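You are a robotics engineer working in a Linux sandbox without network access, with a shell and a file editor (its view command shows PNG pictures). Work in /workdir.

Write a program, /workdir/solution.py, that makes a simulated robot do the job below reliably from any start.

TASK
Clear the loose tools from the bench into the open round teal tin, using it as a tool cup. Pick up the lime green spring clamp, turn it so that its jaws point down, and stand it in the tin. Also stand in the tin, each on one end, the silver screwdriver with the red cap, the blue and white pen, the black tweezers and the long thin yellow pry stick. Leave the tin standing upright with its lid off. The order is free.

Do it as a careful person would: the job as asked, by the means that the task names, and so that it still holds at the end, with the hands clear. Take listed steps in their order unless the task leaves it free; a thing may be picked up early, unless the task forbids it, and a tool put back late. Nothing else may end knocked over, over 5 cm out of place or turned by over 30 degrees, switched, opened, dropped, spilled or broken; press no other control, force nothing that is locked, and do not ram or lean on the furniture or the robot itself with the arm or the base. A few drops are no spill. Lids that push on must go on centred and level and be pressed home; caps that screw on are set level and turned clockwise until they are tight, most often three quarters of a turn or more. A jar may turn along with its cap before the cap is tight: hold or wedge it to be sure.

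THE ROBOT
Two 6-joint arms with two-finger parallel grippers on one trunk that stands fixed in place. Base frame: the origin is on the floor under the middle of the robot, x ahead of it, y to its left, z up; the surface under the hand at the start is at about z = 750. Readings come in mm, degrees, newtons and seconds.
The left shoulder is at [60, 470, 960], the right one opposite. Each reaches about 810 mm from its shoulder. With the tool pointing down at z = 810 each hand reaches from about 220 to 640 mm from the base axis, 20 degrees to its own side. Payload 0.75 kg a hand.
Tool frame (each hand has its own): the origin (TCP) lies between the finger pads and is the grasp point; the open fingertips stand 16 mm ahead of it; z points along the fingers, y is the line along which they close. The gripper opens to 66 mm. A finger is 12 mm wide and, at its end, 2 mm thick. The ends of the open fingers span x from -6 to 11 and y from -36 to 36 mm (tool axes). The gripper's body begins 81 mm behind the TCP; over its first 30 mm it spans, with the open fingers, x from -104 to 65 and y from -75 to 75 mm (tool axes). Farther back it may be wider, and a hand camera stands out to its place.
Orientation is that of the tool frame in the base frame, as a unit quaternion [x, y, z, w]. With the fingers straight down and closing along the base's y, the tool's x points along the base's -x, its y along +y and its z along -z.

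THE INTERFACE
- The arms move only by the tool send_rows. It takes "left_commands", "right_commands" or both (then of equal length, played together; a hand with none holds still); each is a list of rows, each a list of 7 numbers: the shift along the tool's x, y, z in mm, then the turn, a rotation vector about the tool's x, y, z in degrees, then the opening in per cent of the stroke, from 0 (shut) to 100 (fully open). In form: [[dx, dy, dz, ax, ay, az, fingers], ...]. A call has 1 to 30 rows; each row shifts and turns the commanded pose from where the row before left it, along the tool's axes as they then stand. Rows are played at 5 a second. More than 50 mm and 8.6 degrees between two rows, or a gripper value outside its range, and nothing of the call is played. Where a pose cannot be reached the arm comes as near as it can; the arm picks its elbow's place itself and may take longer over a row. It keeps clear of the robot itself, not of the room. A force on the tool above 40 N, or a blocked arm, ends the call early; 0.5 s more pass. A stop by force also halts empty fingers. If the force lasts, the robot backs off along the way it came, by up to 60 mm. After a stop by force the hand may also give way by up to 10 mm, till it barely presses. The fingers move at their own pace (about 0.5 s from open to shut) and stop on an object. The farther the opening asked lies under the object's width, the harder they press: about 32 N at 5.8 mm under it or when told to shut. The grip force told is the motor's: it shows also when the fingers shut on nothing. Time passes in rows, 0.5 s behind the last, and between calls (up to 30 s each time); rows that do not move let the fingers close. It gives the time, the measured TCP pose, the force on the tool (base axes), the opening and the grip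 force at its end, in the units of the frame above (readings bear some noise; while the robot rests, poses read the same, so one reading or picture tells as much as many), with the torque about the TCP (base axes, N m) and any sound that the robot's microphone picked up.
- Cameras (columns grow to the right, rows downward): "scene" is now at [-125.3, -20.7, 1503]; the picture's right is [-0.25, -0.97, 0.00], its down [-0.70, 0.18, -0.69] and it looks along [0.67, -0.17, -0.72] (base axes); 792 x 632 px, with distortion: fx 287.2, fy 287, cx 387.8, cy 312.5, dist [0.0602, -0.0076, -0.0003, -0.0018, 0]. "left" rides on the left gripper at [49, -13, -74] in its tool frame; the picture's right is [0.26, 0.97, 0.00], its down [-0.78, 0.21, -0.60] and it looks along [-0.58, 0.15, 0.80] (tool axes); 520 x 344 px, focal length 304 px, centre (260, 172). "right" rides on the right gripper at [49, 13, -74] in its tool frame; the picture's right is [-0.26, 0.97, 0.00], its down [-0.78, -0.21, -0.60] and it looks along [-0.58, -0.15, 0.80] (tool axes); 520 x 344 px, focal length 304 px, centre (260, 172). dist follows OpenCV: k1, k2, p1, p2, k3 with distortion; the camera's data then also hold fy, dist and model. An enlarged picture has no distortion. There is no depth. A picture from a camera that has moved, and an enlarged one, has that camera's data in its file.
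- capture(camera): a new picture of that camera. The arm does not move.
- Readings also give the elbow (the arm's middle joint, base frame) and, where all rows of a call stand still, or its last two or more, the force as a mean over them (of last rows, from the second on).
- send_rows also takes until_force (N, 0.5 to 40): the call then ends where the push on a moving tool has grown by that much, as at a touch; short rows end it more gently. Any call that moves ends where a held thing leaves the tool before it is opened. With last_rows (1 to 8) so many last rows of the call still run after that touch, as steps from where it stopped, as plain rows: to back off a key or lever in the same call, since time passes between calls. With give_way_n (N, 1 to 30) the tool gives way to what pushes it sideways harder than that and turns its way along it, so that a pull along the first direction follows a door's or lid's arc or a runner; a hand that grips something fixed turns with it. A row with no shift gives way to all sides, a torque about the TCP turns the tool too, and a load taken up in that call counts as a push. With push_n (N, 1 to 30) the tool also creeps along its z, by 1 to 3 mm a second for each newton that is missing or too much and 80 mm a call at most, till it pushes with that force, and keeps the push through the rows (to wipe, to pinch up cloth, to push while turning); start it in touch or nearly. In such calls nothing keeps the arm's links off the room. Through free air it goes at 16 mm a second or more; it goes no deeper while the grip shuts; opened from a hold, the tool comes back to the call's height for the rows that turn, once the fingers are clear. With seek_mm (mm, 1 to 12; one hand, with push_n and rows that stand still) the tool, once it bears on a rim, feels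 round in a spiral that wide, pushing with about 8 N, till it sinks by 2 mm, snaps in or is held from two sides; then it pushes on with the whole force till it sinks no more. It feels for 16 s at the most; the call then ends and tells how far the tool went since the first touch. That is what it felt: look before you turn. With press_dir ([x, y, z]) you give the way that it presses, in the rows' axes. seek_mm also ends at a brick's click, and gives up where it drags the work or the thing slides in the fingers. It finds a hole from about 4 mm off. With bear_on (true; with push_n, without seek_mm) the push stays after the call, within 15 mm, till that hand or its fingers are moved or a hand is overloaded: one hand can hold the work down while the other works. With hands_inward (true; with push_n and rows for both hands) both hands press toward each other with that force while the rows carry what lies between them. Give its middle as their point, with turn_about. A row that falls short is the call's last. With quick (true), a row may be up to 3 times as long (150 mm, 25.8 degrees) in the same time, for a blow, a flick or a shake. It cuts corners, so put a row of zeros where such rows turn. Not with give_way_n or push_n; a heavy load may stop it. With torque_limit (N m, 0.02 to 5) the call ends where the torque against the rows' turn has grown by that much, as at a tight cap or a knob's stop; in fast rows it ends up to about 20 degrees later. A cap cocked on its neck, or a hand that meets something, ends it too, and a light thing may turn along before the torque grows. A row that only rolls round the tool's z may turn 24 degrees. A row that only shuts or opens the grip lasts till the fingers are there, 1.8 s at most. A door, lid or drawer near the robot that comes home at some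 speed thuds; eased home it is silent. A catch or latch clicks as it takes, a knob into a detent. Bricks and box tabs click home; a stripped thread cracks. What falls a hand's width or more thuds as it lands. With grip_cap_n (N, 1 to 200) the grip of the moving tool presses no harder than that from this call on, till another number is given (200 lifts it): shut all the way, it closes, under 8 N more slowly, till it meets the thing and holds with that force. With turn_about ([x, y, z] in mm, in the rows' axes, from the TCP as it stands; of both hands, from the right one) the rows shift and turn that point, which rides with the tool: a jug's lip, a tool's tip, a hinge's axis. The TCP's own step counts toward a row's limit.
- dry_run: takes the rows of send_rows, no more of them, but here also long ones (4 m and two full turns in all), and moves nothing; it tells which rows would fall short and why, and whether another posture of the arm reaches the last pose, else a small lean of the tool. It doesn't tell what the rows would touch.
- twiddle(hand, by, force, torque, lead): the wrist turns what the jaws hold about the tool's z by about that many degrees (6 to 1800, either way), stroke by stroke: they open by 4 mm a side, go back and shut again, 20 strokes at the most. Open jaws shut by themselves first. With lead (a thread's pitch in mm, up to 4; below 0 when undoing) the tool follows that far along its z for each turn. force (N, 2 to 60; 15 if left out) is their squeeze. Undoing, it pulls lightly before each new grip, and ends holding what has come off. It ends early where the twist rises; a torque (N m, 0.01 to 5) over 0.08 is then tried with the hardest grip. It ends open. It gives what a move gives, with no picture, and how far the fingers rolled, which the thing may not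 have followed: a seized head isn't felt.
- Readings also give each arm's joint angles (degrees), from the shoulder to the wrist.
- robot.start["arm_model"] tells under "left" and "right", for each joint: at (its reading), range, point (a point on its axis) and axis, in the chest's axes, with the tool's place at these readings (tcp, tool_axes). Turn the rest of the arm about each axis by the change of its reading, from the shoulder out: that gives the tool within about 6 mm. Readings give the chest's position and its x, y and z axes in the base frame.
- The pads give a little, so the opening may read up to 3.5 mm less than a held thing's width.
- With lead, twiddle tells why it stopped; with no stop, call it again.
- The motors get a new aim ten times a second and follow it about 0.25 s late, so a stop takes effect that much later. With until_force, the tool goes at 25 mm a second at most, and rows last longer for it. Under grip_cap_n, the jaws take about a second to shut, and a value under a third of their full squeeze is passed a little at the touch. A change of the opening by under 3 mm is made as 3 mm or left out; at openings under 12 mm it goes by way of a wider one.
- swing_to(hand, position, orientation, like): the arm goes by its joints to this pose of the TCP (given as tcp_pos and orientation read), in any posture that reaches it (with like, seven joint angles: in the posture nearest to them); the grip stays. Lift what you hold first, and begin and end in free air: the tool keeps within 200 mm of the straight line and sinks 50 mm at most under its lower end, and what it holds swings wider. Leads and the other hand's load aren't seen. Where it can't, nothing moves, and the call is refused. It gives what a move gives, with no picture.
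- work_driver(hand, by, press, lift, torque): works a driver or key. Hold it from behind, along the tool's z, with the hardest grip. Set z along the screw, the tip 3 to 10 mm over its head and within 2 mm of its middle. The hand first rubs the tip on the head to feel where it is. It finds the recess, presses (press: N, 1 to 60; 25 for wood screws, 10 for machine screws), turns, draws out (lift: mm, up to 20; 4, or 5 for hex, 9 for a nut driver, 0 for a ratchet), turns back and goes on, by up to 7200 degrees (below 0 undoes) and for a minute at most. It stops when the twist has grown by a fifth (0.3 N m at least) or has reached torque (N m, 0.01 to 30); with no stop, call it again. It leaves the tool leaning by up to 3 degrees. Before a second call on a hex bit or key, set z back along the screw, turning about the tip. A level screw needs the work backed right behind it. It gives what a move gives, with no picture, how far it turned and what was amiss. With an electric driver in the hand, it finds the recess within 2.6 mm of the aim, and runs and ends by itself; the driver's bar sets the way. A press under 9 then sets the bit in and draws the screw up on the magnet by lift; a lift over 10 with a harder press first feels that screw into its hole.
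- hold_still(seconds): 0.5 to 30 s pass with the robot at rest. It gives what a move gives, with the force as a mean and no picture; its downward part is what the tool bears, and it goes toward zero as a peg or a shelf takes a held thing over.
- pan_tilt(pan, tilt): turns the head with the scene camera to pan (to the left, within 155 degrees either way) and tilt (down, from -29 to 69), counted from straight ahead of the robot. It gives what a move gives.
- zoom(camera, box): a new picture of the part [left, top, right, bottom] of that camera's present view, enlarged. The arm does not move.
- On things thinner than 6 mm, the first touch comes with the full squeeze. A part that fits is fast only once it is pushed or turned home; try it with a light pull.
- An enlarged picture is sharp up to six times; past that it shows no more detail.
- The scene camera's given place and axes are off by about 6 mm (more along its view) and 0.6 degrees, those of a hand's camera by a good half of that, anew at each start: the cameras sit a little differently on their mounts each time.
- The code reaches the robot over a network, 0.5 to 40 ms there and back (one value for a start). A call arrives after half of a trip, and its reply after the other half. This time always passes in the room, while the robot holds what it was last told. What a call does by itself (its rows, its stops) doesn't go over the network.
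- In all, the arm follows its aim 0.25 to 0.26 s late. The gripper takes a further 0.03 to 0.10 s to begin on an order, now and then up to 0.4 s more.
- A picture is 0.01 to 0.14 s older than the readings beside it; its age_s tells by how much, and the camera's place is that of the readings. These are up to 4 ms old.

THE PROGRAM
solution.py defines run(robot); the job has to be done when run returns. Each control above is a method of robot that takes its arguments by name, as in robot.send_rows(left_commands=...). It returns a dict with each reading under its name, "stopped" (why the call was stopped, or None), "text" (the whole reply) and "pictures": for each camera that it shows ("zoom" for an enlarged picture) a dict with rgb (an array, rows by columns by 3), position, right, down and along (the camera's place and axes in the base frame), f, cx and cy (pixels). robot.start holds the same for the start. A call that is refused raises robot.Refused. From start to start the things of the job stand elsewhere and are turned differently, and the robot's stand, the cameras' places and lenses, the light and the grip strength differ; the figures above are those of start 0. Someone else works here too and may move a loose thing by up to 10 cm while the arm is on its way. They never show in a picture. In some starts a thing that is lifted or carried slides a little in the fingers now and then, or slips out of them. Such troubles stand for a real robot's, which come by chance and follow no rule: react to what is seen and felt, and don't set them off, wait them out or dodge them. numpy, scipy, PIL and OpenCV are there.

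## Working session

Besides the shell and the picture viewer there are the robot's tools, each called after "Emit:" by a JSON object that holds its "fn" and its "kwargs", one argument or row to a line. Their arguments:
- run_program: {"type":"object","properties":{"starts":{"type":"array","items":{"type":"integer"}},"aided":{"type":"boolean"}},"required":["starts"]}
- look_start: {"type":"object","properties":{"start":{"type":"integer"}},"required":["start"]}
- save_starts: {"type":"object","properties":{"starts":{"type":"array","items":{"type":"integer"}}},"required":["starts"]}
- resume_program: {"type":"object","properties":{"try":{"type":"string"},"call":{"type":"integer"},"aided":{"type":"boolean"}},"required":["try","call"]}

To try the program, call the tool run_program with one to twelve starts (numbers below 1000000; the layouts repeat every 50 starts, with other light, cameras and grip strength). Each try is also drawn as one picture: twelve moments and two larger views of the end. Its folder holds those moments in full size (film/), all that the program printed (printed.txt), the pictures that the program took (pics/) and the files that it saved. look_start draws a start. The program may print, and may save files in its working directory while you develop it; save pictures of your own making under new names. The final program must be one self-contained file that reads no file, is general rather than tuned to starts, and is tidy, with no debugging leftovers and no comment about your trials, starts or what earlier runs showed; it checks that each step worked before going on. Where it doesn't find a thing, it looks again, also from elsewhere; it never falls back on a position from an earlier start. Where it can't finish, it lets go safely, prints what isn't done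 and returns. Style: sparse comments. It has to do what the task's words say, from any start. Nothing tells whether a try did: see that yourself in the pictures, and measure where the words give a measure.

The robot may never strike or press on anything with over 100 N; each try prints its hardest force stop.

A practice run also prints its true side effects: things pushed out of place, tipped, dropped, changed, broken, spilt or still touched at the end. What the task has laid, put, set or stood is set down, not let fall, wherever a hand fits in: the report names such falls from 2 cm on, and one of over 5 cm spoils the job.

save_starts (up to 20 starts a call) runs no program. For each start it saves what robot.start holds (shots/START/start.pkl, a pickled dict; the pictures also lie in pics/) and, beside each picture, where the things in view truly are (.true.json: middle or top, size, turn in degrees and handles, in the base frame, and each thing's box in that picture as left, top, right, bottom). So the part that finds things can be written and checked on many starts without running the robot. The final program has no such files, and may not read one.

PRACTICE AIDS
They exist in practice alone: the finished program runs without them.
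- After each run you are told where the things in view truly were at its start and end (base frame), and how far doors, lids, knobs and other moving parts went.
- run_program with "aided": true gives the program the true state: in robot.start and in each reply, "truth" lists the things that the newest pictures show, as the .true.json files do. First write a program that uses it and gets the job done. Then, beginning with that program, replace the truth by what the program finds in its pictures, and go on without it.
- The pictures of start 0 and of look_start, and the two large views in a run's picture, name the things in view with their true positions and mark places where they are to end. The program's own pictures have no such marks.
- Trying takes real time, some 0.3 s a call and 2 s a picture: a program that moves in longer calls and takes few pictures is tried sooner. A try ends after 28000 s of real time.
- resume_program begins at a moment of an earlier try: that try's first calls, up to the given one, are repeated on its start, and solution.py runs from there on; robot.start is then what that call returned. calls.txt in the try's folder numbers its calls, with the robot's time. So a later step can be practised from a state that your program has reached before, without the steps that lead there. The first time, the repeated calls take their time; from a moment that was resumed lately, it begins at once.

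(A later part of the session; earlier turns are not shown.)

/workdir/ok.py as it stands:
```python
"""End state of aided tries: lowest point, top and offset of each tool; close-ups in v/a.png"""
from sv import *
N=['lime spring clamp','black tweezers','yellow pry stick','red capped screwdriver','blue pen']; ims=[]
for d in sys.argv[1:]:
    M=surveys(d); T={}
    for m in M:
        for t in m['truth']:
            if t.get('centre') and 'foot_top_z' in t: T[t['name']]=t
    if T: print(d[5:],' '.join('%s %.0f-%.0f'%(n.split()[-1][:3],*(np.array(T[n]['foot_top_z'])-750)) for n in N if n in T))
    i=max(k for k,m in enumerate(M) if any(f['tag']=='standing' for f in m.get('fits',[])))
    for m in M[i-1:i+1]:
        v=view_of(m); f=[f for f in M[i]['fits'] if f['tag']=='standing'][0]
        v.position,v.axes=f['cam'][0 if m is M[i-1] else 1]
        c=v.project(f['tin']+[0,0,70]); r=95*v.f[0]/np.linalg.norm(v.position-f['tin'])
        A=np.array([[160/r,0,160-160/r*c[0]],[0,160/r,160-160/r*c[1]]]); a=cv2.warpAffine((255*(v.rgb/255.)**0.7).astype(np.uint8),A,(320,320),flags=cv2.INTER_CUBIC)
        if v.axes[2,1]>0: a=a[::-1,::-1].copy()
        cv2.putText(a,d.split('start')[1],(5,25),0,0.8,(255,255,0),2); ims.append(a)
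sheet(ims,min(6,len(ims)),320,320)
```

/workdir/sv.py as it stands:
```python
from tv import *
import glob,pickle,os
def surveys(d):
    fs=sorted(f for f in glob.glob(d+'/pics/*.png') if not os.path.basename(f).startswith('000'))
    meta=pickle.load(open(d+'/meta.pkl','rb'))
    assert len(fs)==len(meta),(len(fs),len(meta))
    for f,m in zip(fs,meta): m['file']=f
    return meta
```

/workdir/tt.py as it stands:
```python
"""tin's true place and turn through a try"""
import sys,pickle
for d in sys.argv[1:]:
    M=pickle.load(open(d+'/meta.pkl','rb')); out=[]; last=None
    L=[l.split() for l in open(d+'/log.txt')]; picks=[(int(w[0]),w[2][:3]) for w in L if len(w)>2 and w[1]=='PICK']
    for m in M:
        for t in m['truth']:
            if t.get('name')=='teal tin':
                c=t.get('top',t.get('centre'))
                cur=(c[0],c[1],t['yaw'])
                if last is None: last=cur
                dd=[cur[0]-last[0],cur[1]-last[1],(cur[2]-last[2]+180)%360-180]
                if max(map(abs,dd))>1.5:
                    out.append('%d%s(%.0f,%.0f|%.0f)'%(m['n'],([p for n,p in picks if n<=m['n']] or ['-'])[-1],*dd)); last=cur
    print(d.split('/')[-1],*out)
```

```bash
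cd /workdir; python ev.py runs/029_* ; python tt.py runs/029_*; python ok.py runs/029_*; grep SURVEY runs/029_start31/log.txt | cut -c1-420 | sed -n '1p;5,8p'
```

```text
029_start26 claR claR <12:tight right 130.55 3.00 3.00> z8 tweL z-2 stiL z-6 relay scrR scrR z6 penR z10 <409:scr 0.05> t=494
029_start27 claL z7 tweR z1 stiL z2 scrL z9 penR z8 <370:scr 0.06> t=448
029_start28 claL z7 tweL z4 stiL z5 scrR z4 relay penR penR z5 t=480
029_start29 relay claL relay claL claL z8 tweL z6 stiL z6 scrL z7 penR z1 t=461
029_start30 relay claR claR <92:nofeel> z8 tweL z5 stiL <<194:STOP (left hand): the force on the tool passed its limit>> z0 scrL z4 <310:sti 0.07> penR z5 t=440
029_start31 relay claL claL z9 tweL z1 <<193:no hand can get at it>> <207:resync> stiL z2 <<305:no hand can get at it>> <<325:no hand can get at it>> scrL z4 relay penR penL z-2 <<553:no hand can get at it>> <<556:no hand can get at it>> <<559:no hand can get at it>> t=699
029_start32 relay claR claL z9 tweL <138:held 0.26> z3 <175:twe 0.06> stiL <222:twe 0.03> z4 relay scrR scrL z2 relay penR penL <452:held 0.27> z-0 t=594
029_start33 relay claR claL z7 tweL z3 stiL z4 scrL <<292:STOP (left hand): the force on the tool passed its limit>> z-2 penR z5 t=469
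029_start26
029_start27 369pen(1,-3|0)
029_start28 404pen(2,-1|-5)
029_start29 102cla(-3,-2|1)
029_start30
029_start31
029_start32
029_start33
029_start26 cla 4-80 twe 3-110 sti 4-116 scr 2-107 pen 3-140
029_start27 cla 4-81 twe 4-100 sti 4-105 scr 1-103 pen 1-125
029_start28 cla 3-79 twe 7-102 sti 3-110 scr 1-106 pen 3-138
029_start29 cla 4-81 twe 2-95 sti 3-106 scr 1-106 pen 2-132
029_start30 cla 3-80 twe 3-98 sti 3-105 scr 2-111 pen 1-122
029_start31 cla 4-80 twe 2-95 sti 2-104 scr 2-112 pen 1-123
029_start32 cla 3-81 twe 2-94 sti 4-126 scr 2-103 pen 1-127
029_start33 cla 3-80 twe 2-95 sti 4-112 scr 1-104 pen 2-137
  6 SURVEY t=8 tin 0.73, tin 0.87, lid 0.36, lid 0.97, cla 0.84, twe 0.18, sti -0.00, scr 0.19, pen 0.84, cla 0.85, twe 0.81, sti 0.84, scr 0.76, pen 0.14 tin [562.5 107.3 750.0] cla[407.6 20.5 -172.9] pen[457.7 -108.4 -141.7] twe[499.1 239.1 8.5] sti[408.7 416.5 116.2] scr[388.8 157.0 76.2]
213 SURVEY t=272 tin 0.53, tin 0.67, lid 0.37, lid 0.97, cla -0.11, twe 0.35, sti -0.00, scr 0.18, pen 0.84, cla -1.00, twe 0.35, sti 0.84, scr 0.77, pen 0.12, twe 0.28, twe 0.36, twe 0.26, twe 0.15, twe 0.21, twe 0.16, twe 0.41, twe 0.35, twe 0.05 tin [560.5 105.7 750.0] pen[455.4 -109.8 -141.7] sti[406.9 414.8 116.4] scr[386.7 155.3 76.2]
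305 SURVEY t=378 tin 0.51, tin 0.63, lid 0.36, lid 0.97, cla -0.13, twe 0.51, sti -0.00, scr 0.20, pen 0.84, cla -1.00, twe 0.49, sti -0.00, scr 0.77, pen 0.12, twe 0.27, twe 0.51, twe 0.10, twe 0.16, twe 0.10, twe 0.16, twe 0.45, twe 0.39, twe 0.05 tin [560.9 104.4 750.0] twe[741.2 70.3 -90.2] pen[455.4 -110.9 -141.8] scr[386.7 154.4 76.1]
325 SURVEY t=409 tin 0.51, tin 0.63, lid 0.37, lid 0.97, cla -0.11, twe 0.51, sti -0.00, scr 0.19, pen 0.84, cla -1.00, twe 0.49, sti -0.00, scr 0.77, pen 0.12, twe 0.28, twe 0.51, twe 0.10, twe 0.14, twe 0.10, twe 0.14, twe 0.44, twe 0.39, twe 0.05 tin [560.9 104.4 750.0] twe[741.0 70.8 -90.1] pen[455.4 -110.9 -141.8] scr[386.7 154.5 76.1]
345 SURVEY t=442 tin 0.51, tin 0.63, lid 0.37, lid 0.97, cla -0.13, twe 0.51, sti -0.00, scr 0.20, pen 0.84, cla -1.00, twe 0.49, sti -0.00, scr 0.77, pen 0.12, twe 0.27, twe 0.51, twe 0.10, twe 0.16, twe 0.10, twe 0.17, twe 0.44, twe 0.40, twe 0.05 tin [560.9 104.4 750.0] twe[741.0 70.8 -90.1] pen[455.4 -110.9 -141.8] scr[386.7 154.5 76.0]
```

```bash
cd /workdir && ls && wc -l src/*.py && cat build.sh && cat src/job.py
```

```text
__pycache__
build.sh
chk.py
ds.py
ed.py
ev.py
fe.py
lay.py
lg.sh
mont.py
mv.py
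mv2.py
ok.py
ortho.py
pics
plat.py
runs
shots
show.py
solution.py
src
src_025
start0
sv.py
t1.py
t10.py
t11.py
t12.py
t13.py
t14.py
t15.py
t16.py
t17.py
t18.py
t19.py
t2.py
t20.py
t21.py
t22.py
t23.py
t3.py
t4.py
t5.py
t6.py
t7.py
t8.py
t9.py
tc.py
tplan.py
tplan2.py
tt.py
tv.py
v
    96 src/arm.py
   106 src/cam.py
    88 src/cam_old.py
   104 src/dbg.py
    21 src/exp.py
   355 src/job.py
   131 src/kin.py
   420 src/plan.py
   366 src/plan_old.py
   171 src/proto.py
   337 src/see.py
    41 src/t1.py
    51 src/t2.py
  2287 total
#!/bin/sh
cd /workdir; cat src/kin.py src/plan.py src/arm.py src/cam.py src/see.py src/job.py > solution.py
[ "$1" = final ] || cat src/dbg.py >> solution.py
python -m pyflakes solution.py 2>/dev/null; python -m py_compile solution.py


# ---------------------------------------------------------------- the job

class Setback(Exception):
    """A step did not work out; the job goes on from a fresh look at the bench."""


class Rethink(Exception):
    """What the hand has seen calls for a new plan."""


class Job:
    def __init__(self, robot):
        self.robot, self.bench = robot, Bench()
        self.arms = {hand: Arm(robot, hand) for hand in SIDE}
        self.scene, self.scene_shift, self.shifts = None, np.zeros(3), []
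        self.misaim = {hand: np.zeros(3) for hand in SIDE}
        self.misses = dict.fromkeys(TOOLS, 0)
        self.unseen = set()
        self.taken = None

    def other(self, arm):
        return self.arms["left" if arm.hand == "right" else "right"]

    def travel(self, arm, q, grasp=None):
        """Takes the arm to a posture, with the tool of that grasp or else with open fingers."""
        other = self.other(arm)
        for _ in range(3):
            width, load = (arm.width, grasp.load()) if grasp else (66, None)
            path = route(self.bench, arm.hand, arm.q, q, width, load, arm_balls(other.hand, other.q))
            arrived = arm.follow(path, None if grasp else 66)
            if grasp:
                self.check_hold(arm)
            if arrived:
                return
            arm.line(arm.p + 40 * UP, fresh=True)
        raise Setback("the arm is hindered")

    def park(self, arm):
        if np.abs(arm.q - PARK).max() > 5:
            self.travel(arm, PARK)
            arm.resync()

    def check_hold(self, arm):
        if arm.width < 1.0:
            self.taken = None
            raise Setback("it is not in the fingers")

    def photo(self, arm):
        view = View(self.robot.capture(camera=arm.hand)["pictures"][arm.hand])
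        view.hide_fingers(arm)
        return view

    def look_ahead(self):
        """The head camera's error is taken to be the mean of the shifts at which the hands have found the tools."""
        self.scene_shift = sum(self.shifts, np.zeros(3)) / (len(self.shifts) + 0.2)
        self.scene = View(self.robot.capture(camera="scene")["pictures"]["scene"], self.scene_shift)

    def zoom(self, centre, half):
        uv = self.scene.project(box_corners(np.asarray(centre, float), np.asarray(half, float)))
        low, high = uv.min(0), uv.max(0)
        size = np.clip(max((high - low) / self.scene.size), 1 / 7, 1) * self.scene.size
        corner = np.clip((low + high - size) / 2, 0, self.scene.size - size)
        reply = self.robot.zoom(camera="scene", box=[int(v) for v in (*corner, *(corner + size))])
        return View(reply["pictures"]["zoom"], self.scene_shift)

    def further_views(self):
        """Pictures of the outskirts of the work area, then from the hands, which see behind things."""
        for x, y in ((620, -420), (680, 60), (620, 520), (380, -480), (380, 560)):
            yield self.zoom((x, y, BENCH), (190, 250, 0))
        if self.bench.room is None:
            return
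        for hand, y in (("right", -300), ("right", -100), ("left", 100), ("left", 350)):
            arm = self.arms[hand]
            outward = unit([480, y, 0] - SHOULDER[hand] * [1, 1, 0])
            R = turn("z", bearing(outward) + 180) @ turn("x", 180) @ turn("y", 8)
            self.travel(arm, ik(hand, np.array([480, y, BENCH + 220]) - 60 * outward, R))
            view = self.photo(arm)
            self.park(arm)
            yield view

    def move_tin(self, place):
        for tool in self.bench.standing.values():
            tool.foot = tool.foot + place - self.bench.tin
        self.bench.tin = place

    def find_tin(self, views):
        place, value = max((tin_near([view], spots_of(view, "teal", TIN_RIM, 4000)) for view in views), key=lambda f: f[1])
        found = value > 0.36 or value > 0.2 and self.bench.tin is not None and np.linalg.norm(place - self.bench.tin) < 15
        if found:
            self.move_tin(place)
        return found

    def find_tools(self, views):
        """Seeks all the tools on the bench; looks further while one is in doubt, or seen neither there nor in the tin."""
        bench = self.bench
        free = ndimage.maximum_filter(bench.room, 13) > 20
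        best = dict.fromkeys(TOOLS, 0.42)
        for count, view in enumerate(itertools.chain(views, self.further_views()), 1):
            hide_tin(bench, view)
            for name in best:
                tool, value = lying_anywhere(view, name, lambda p: chart_value(free, p))
                if value > best[name]:
                    best[name], bench.lying[name] = value, tool
                    bench.standing.pop(name, None)
            if count >= len(views):
                best = {name: value for name, value in best.items() if value < 0.55 and (name not in bench.standing or name in self.unseen)}
                if not best:
                    break

    def survey(self):
        bench = self.bench
        self.look_ahead()
        views = [self.zoom((480, y, BENCH), (205, 260, 0)) for y in (-170, 280)]
        if not (self.find_tin(views) or any(self.find_tin([view]) for view in self.further_views())):
            return False
        for view in views:
            hide_tin(bench, view)
        lid, value = max(map(find_lid, views), key=lambda f: f[1])
        bench.lid, bench.lying = lid if value > 0.6 else None, {}
        draw_charts(bench, self.scene)
        self.find_tools(views)
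        draw_charts(bench, self.scene)
        return True

    def pick(self, grasp, tool):
        arm = self.arms[grasp.hand]
        p, R = grasp.pose(tool)
        self.travel(arm, ik(arm.hand, p + 50 * UP, R))
        seen, value = lying_near([self.photo(arm)], tool, 16, 6)
        shift = grasp.pose(seen)[0] - p
        if value < 0.11 or np.linalg.norm(shift) > 45 or seen.axis @ tool.axis < 0.95:
            raise Setback("it is not where it was")
        self.shifts.append(self.scene_shift + shift)
        if len(self.shifts) == 1 and np.linalg.norm(shift) > 12:
            raise Rethink
        for _ in range(3):
            p, R = grasp.pose(seen)
            if not in_range(ik(arm.hand, p, R) - [0, 0, 4, 0, 0, 0]):
                raise Setback("it is out of reach that way")
            arm.line(p + 24 * UP, R, step=10, opening=grasp.opening)
            arm.line(p + 16 * UP, R, step=5)
            seen, value = lying_near([self.photo(arm)], seen, 5, 2.5)
            p = grasp.pose(seen)[0]
            astray = np.linalg.norm((p - arm.p)[:2])
            if value < 0.11 or astray < 4:
                break
        if value < 0.11 or astray > 9:
            raise Setback("the hand is not over it")
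        # Closing in two stages centres the tool, and lets the fingertips settle on the bench beside it.
        for opening, rows in ((max(14, grasp.opening - 0.5 * abs(grasp.skew) - 14), 2), (0, 5)):
            arm.feel(p - 18 * UP)
            arm.grip(arm.opening, 1, rise=3)
            arm.grip(opening, rows)
        self.taken = (grasp, arm.p, arm.R)
        arm.line(arm.p + 50 * UP, step=10, fresh=True)
        self.check_hold(arm)

    def lay(self, grasp, p, R):
        arm = self.arms[grasp.hand]
        self.travel(arm, ik(arm.hand, p + 45 * UP, R), grasp)
        arm.line(p + 12 * UP, R, step=10)
        arm.feel(p - 14 * UP)
        arm.grip(0, 2, rise=12)
        arm.grip(max(grasp.opening, arm.width + 16), 3)
        self.taken = None
        arm.line(arm.p + 50 * UP, step=12, fresh=True)

    def relay(self, grasp, tool, spot):
        self.pick(grasp, tool)
        self.lay(grasp, *grasp.laying_pose(spot))

    def tin_zoom(self, tin):
        return self.zoom(tin + [10, 0, 135], (45, 60, 135))

    def watch(self, arm):
        """Looks at the tin and its contents with the head and with the free hand; returns both views."""
        bench = self.bench
        spot = bench.tin
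        scene = self.tin_zoom(spot)
        if not self.find_tin([scene]):
            if not self.find_tin([self.zoom(spot + [0, 0, 30], (150, 150, 30))]):
                raise Setback("the tin is not in sight")
        if np.linalg.norm(bench.tin - spot) > 20:
            return None
        target = bench.tin + [0, 0, 92]
        for _ in range(3):
            q = watch_posture(bench, arm.hand, target + self.misaim[arm.hand])
            if q is None:
                break
            if np.abs(q - arm.q).max() > 3:
                self.travel(arm, q)
            side = self.photo(arm)
            position, axes = side.position, side.axes
            if align_on_tin(side, bench.tin) < 0.35:
                self.misaim[arm.hand] = RANDOM.normal(size=3) * 20
                continue
            misaim = position + axes @ side.axes.T @ (target - side.position) - target
            change, self.misaim[arm.hand] = misaim - self.misaim[arm.hand], misaim
            if np.linalg.norm(np.cross(change, unit(target - position))) < 25:
                self.check_contents([scene, side])
                return [scene, side], spot
        raise Setback("the free hand does not see the tin")

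    def check_contents(self, views):
        for name, tool in self.bench.standing.items():
            seen, value = standing_near(views, tool, self.bench.tin, 8)
            self.unseen.discard(name)
            if value > (0.6 if name == "clamp" else 0.07):
                self.bench.standing[name] = seen
            else:
                self.unseen.add(name)

    def waiting_pose(self, grasp):
        """The held tool upright beside the tin, higher than all that is in it."""
        azimuth = AZIMUTHS[azimuth_costs(self.bench, grasp).argmin()]
        R = grasp.upright(azimuth, np.array([10.0, 0, 0]))
        foot = self.bench.tin * [1, 1, 0] - 75 * heading(SIDE[grasp.hand] * azimuth) + (self.bench.top() + 32) * UP
        return ik(grasp.hand, foot - R @ grasp.foot, R)

    def measure_hold(self, grasp, earlier, spot, off, askew):
        """Corrects the grasp's idea of where the tool hangs, from both cameras."""
        arm = self.arms[grasp.hand]
        self.check_hold(arm)
        views = [view.since(old, spot) for view, old in zip([self.tin_zoom(spot), self.photo(self.other(arm))], earlier)]
        tin, value = tin_near(views, self.bench.tin[None])
        if value < 0.25 or np.linalg.norm(tin - self.bench.tin) > 5:
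            return False
        for wider in (1, 2.5):
            tool, value = held_near(views, grasp.hanging(arm.p, arm.R), grasp.reach, self.bench.tin, wider * off, wider * askew)
            if value > (0.12 if tool.name == "screwdriver" else 0.2):
                grasp.foot, grasp.toward = arm.R.T @ (tool.foot - arm.p), -arm.R.T @ tool.rise
                return True
        return False

    def lower_in(self, grasp, earlier, spot, blocked):
        """One try at the floor of the tin; returns whether the tool's foot got there."""
        arm, bench = self.arms[grasp.hand], self.bench
        high = bench.top() + 30

        def foot():
            return arm.p + arm.R @ grasp.foot

        def hold_at(z, step):
            arm.line(floor + rise * (z - TIN_FLOOR) / rise[2] - R @ grasp.foot, R, step)

        floor, R, rise = way_in(bench, grasp, blocked)
        hold_at(high, 20)
        if not self.measure_hold(grasp, earlier, spot, 12, 5):
            return False
        floor, R, rise = way_in(bench, grasp, blocked)
        hold_at(high - 3, 12)
        hold_at(TIN_RIM + 24, 10)
        if self.measure_hold(grasp, earlier, spot, 3, 2):
            hold_at(foot()[2] - 3, 8)
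            # The clamp is so short that the fingers would reach the rim if it were pressed to the floor.
            arm.feel(floor + (9 if grasp.name == "clamp" else -8) * rise, rise, grasp.foot, 3.0)
            self.check_hold(arm)
            if foot()[2] < TIN_FLOOR + min(10 + 2 * len(blocked), 16):
                return True
            blocked.append(foot())
        arm.line(arm.p + rise * (high - foot()[2]) / rise[2], step=10, fresh=True)
        return False

    def stand(self, grasp, tool):
        arm, bench = self.arms[grasp.hand], self.bench
        self.pick(grasp, tool)
        blocked = []
        for _ in range(10):
            self.travel(arm, self.waiting_pose(grasp), grasp)
            watched = self.watch(self.other(arm))
            if watched and self.lower_in(grasp, *watched, blocked):
                break
        else:
            raise Setback("no way into the tin was found")
        bench.standing[tool.name] = grasp.hanging(arm.p, arm.R)
        del bench.lying[tool.name]
        arm.grip(0, 2, rise=10)
        arm.grip(40 if tool.name == "clamp" else arm.width + 18, 4)
        self.taken = None
        # A rising finger could lift the screwdriver out again by its cap.
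        back = 45 * unit(arm.R[:, 2] * [-1, -1, 0]) if tool.name == "screwdriver" else 25 * UP - 30 * arm.R[:, 2]
        arm.line(arm.p + back, step=8, fresh=True)
        arm.line(arm.p - 45 * arm.R[:, 2] + 30 * UP)
        self.watch(self.other(arm))

    def next_step(self, name):
        """Stands the tool in the tin, or else moves it, or one that a fuller tin would hem in, to a better place."""
        bench, tool, misses = self.bench, self.bench.lying[name], self.misses[name]
        for later in bench.lying.values():
            if name != "clamp" and later is not tool and not self.misses[later.name] and hemmed_in(bench, later):
                cost, grasp, spot = best_relay(bench, later, True)
                if grasp:
                    return later.name, lambda: self.relay(grasp, later, spot)
        for spare in (8, 1, -7):
            final = best_final(bench, tool, misses=misses, spare=spare)
            cost, grasp, spot = (np.inf, None, None) if final and final.cost < 3.5 else best_relay(bench, tool, misses=misses, spare=spare)
            if final and final.cost < cost + 2:
                return name, lambda: self.stand(final, tool)
            if grasp:
                return name, lambda: self.relay(grasp, tool, spot)
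        return name, None

    def clear_hands(self):
        """Lays a tool still in hand back where it was taken, and parks both arms."""
        if self.taken:
            self.park(self.other(self.arms[self.taken[0].hand]))
            try:
                self.lay(*self.taken)
            except Setback:
                pass
        for arm in sorted(self.arms.values(), key=lambda a: -SIDE[a.hand] * a.p[1]):
            if arm.p[2] < BENCH + 40:
                arm.line(arm.p + 40 * UP, step=10, fresh=True)
            self.park(arm)

    def run(self):
        for arm in self.arms.values():
            arm.follow(joint_path(arm.hand, [arm.q, PARK]), 66)
        self.robot.pan_tilt(pan=5, tilt=50)
        for _ in range(30):
            if not self.survey():
                print("The tin is not to be seen standing on the bench.")
                break
            to_do = [name for name in TOOLS if name in self.bench.lying and self.misses[name] < 6]
            if not to_do:
                break
            name, step = self.next_step(min(to_do, key=lambda n: self.misses[n] // 3))
            try:
                if step is None:
                    raise Setback("no hand can get at it")
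                step()
            except Rethink:
                pass
            except Setback as setback:
                self.misses[name] += 1
                print(f"{name}: {setback}")
            self.clear_hands()

    def report(self):
        for name in TOOLS:
            if name not in self.bench.standing:
                print(f"Not done: the {name} is not in the tin.")
            elif name in self.unseen:
                print(f"The {name} was stood in the tin, but could not be seen there afterwards.")


def run(robot):
    job = Job(robot)
    try:
        job.run()
    except (Setback, robot.Refused) as trouble:
        print(f"Stopped: {trouble}")
    job.report()
```

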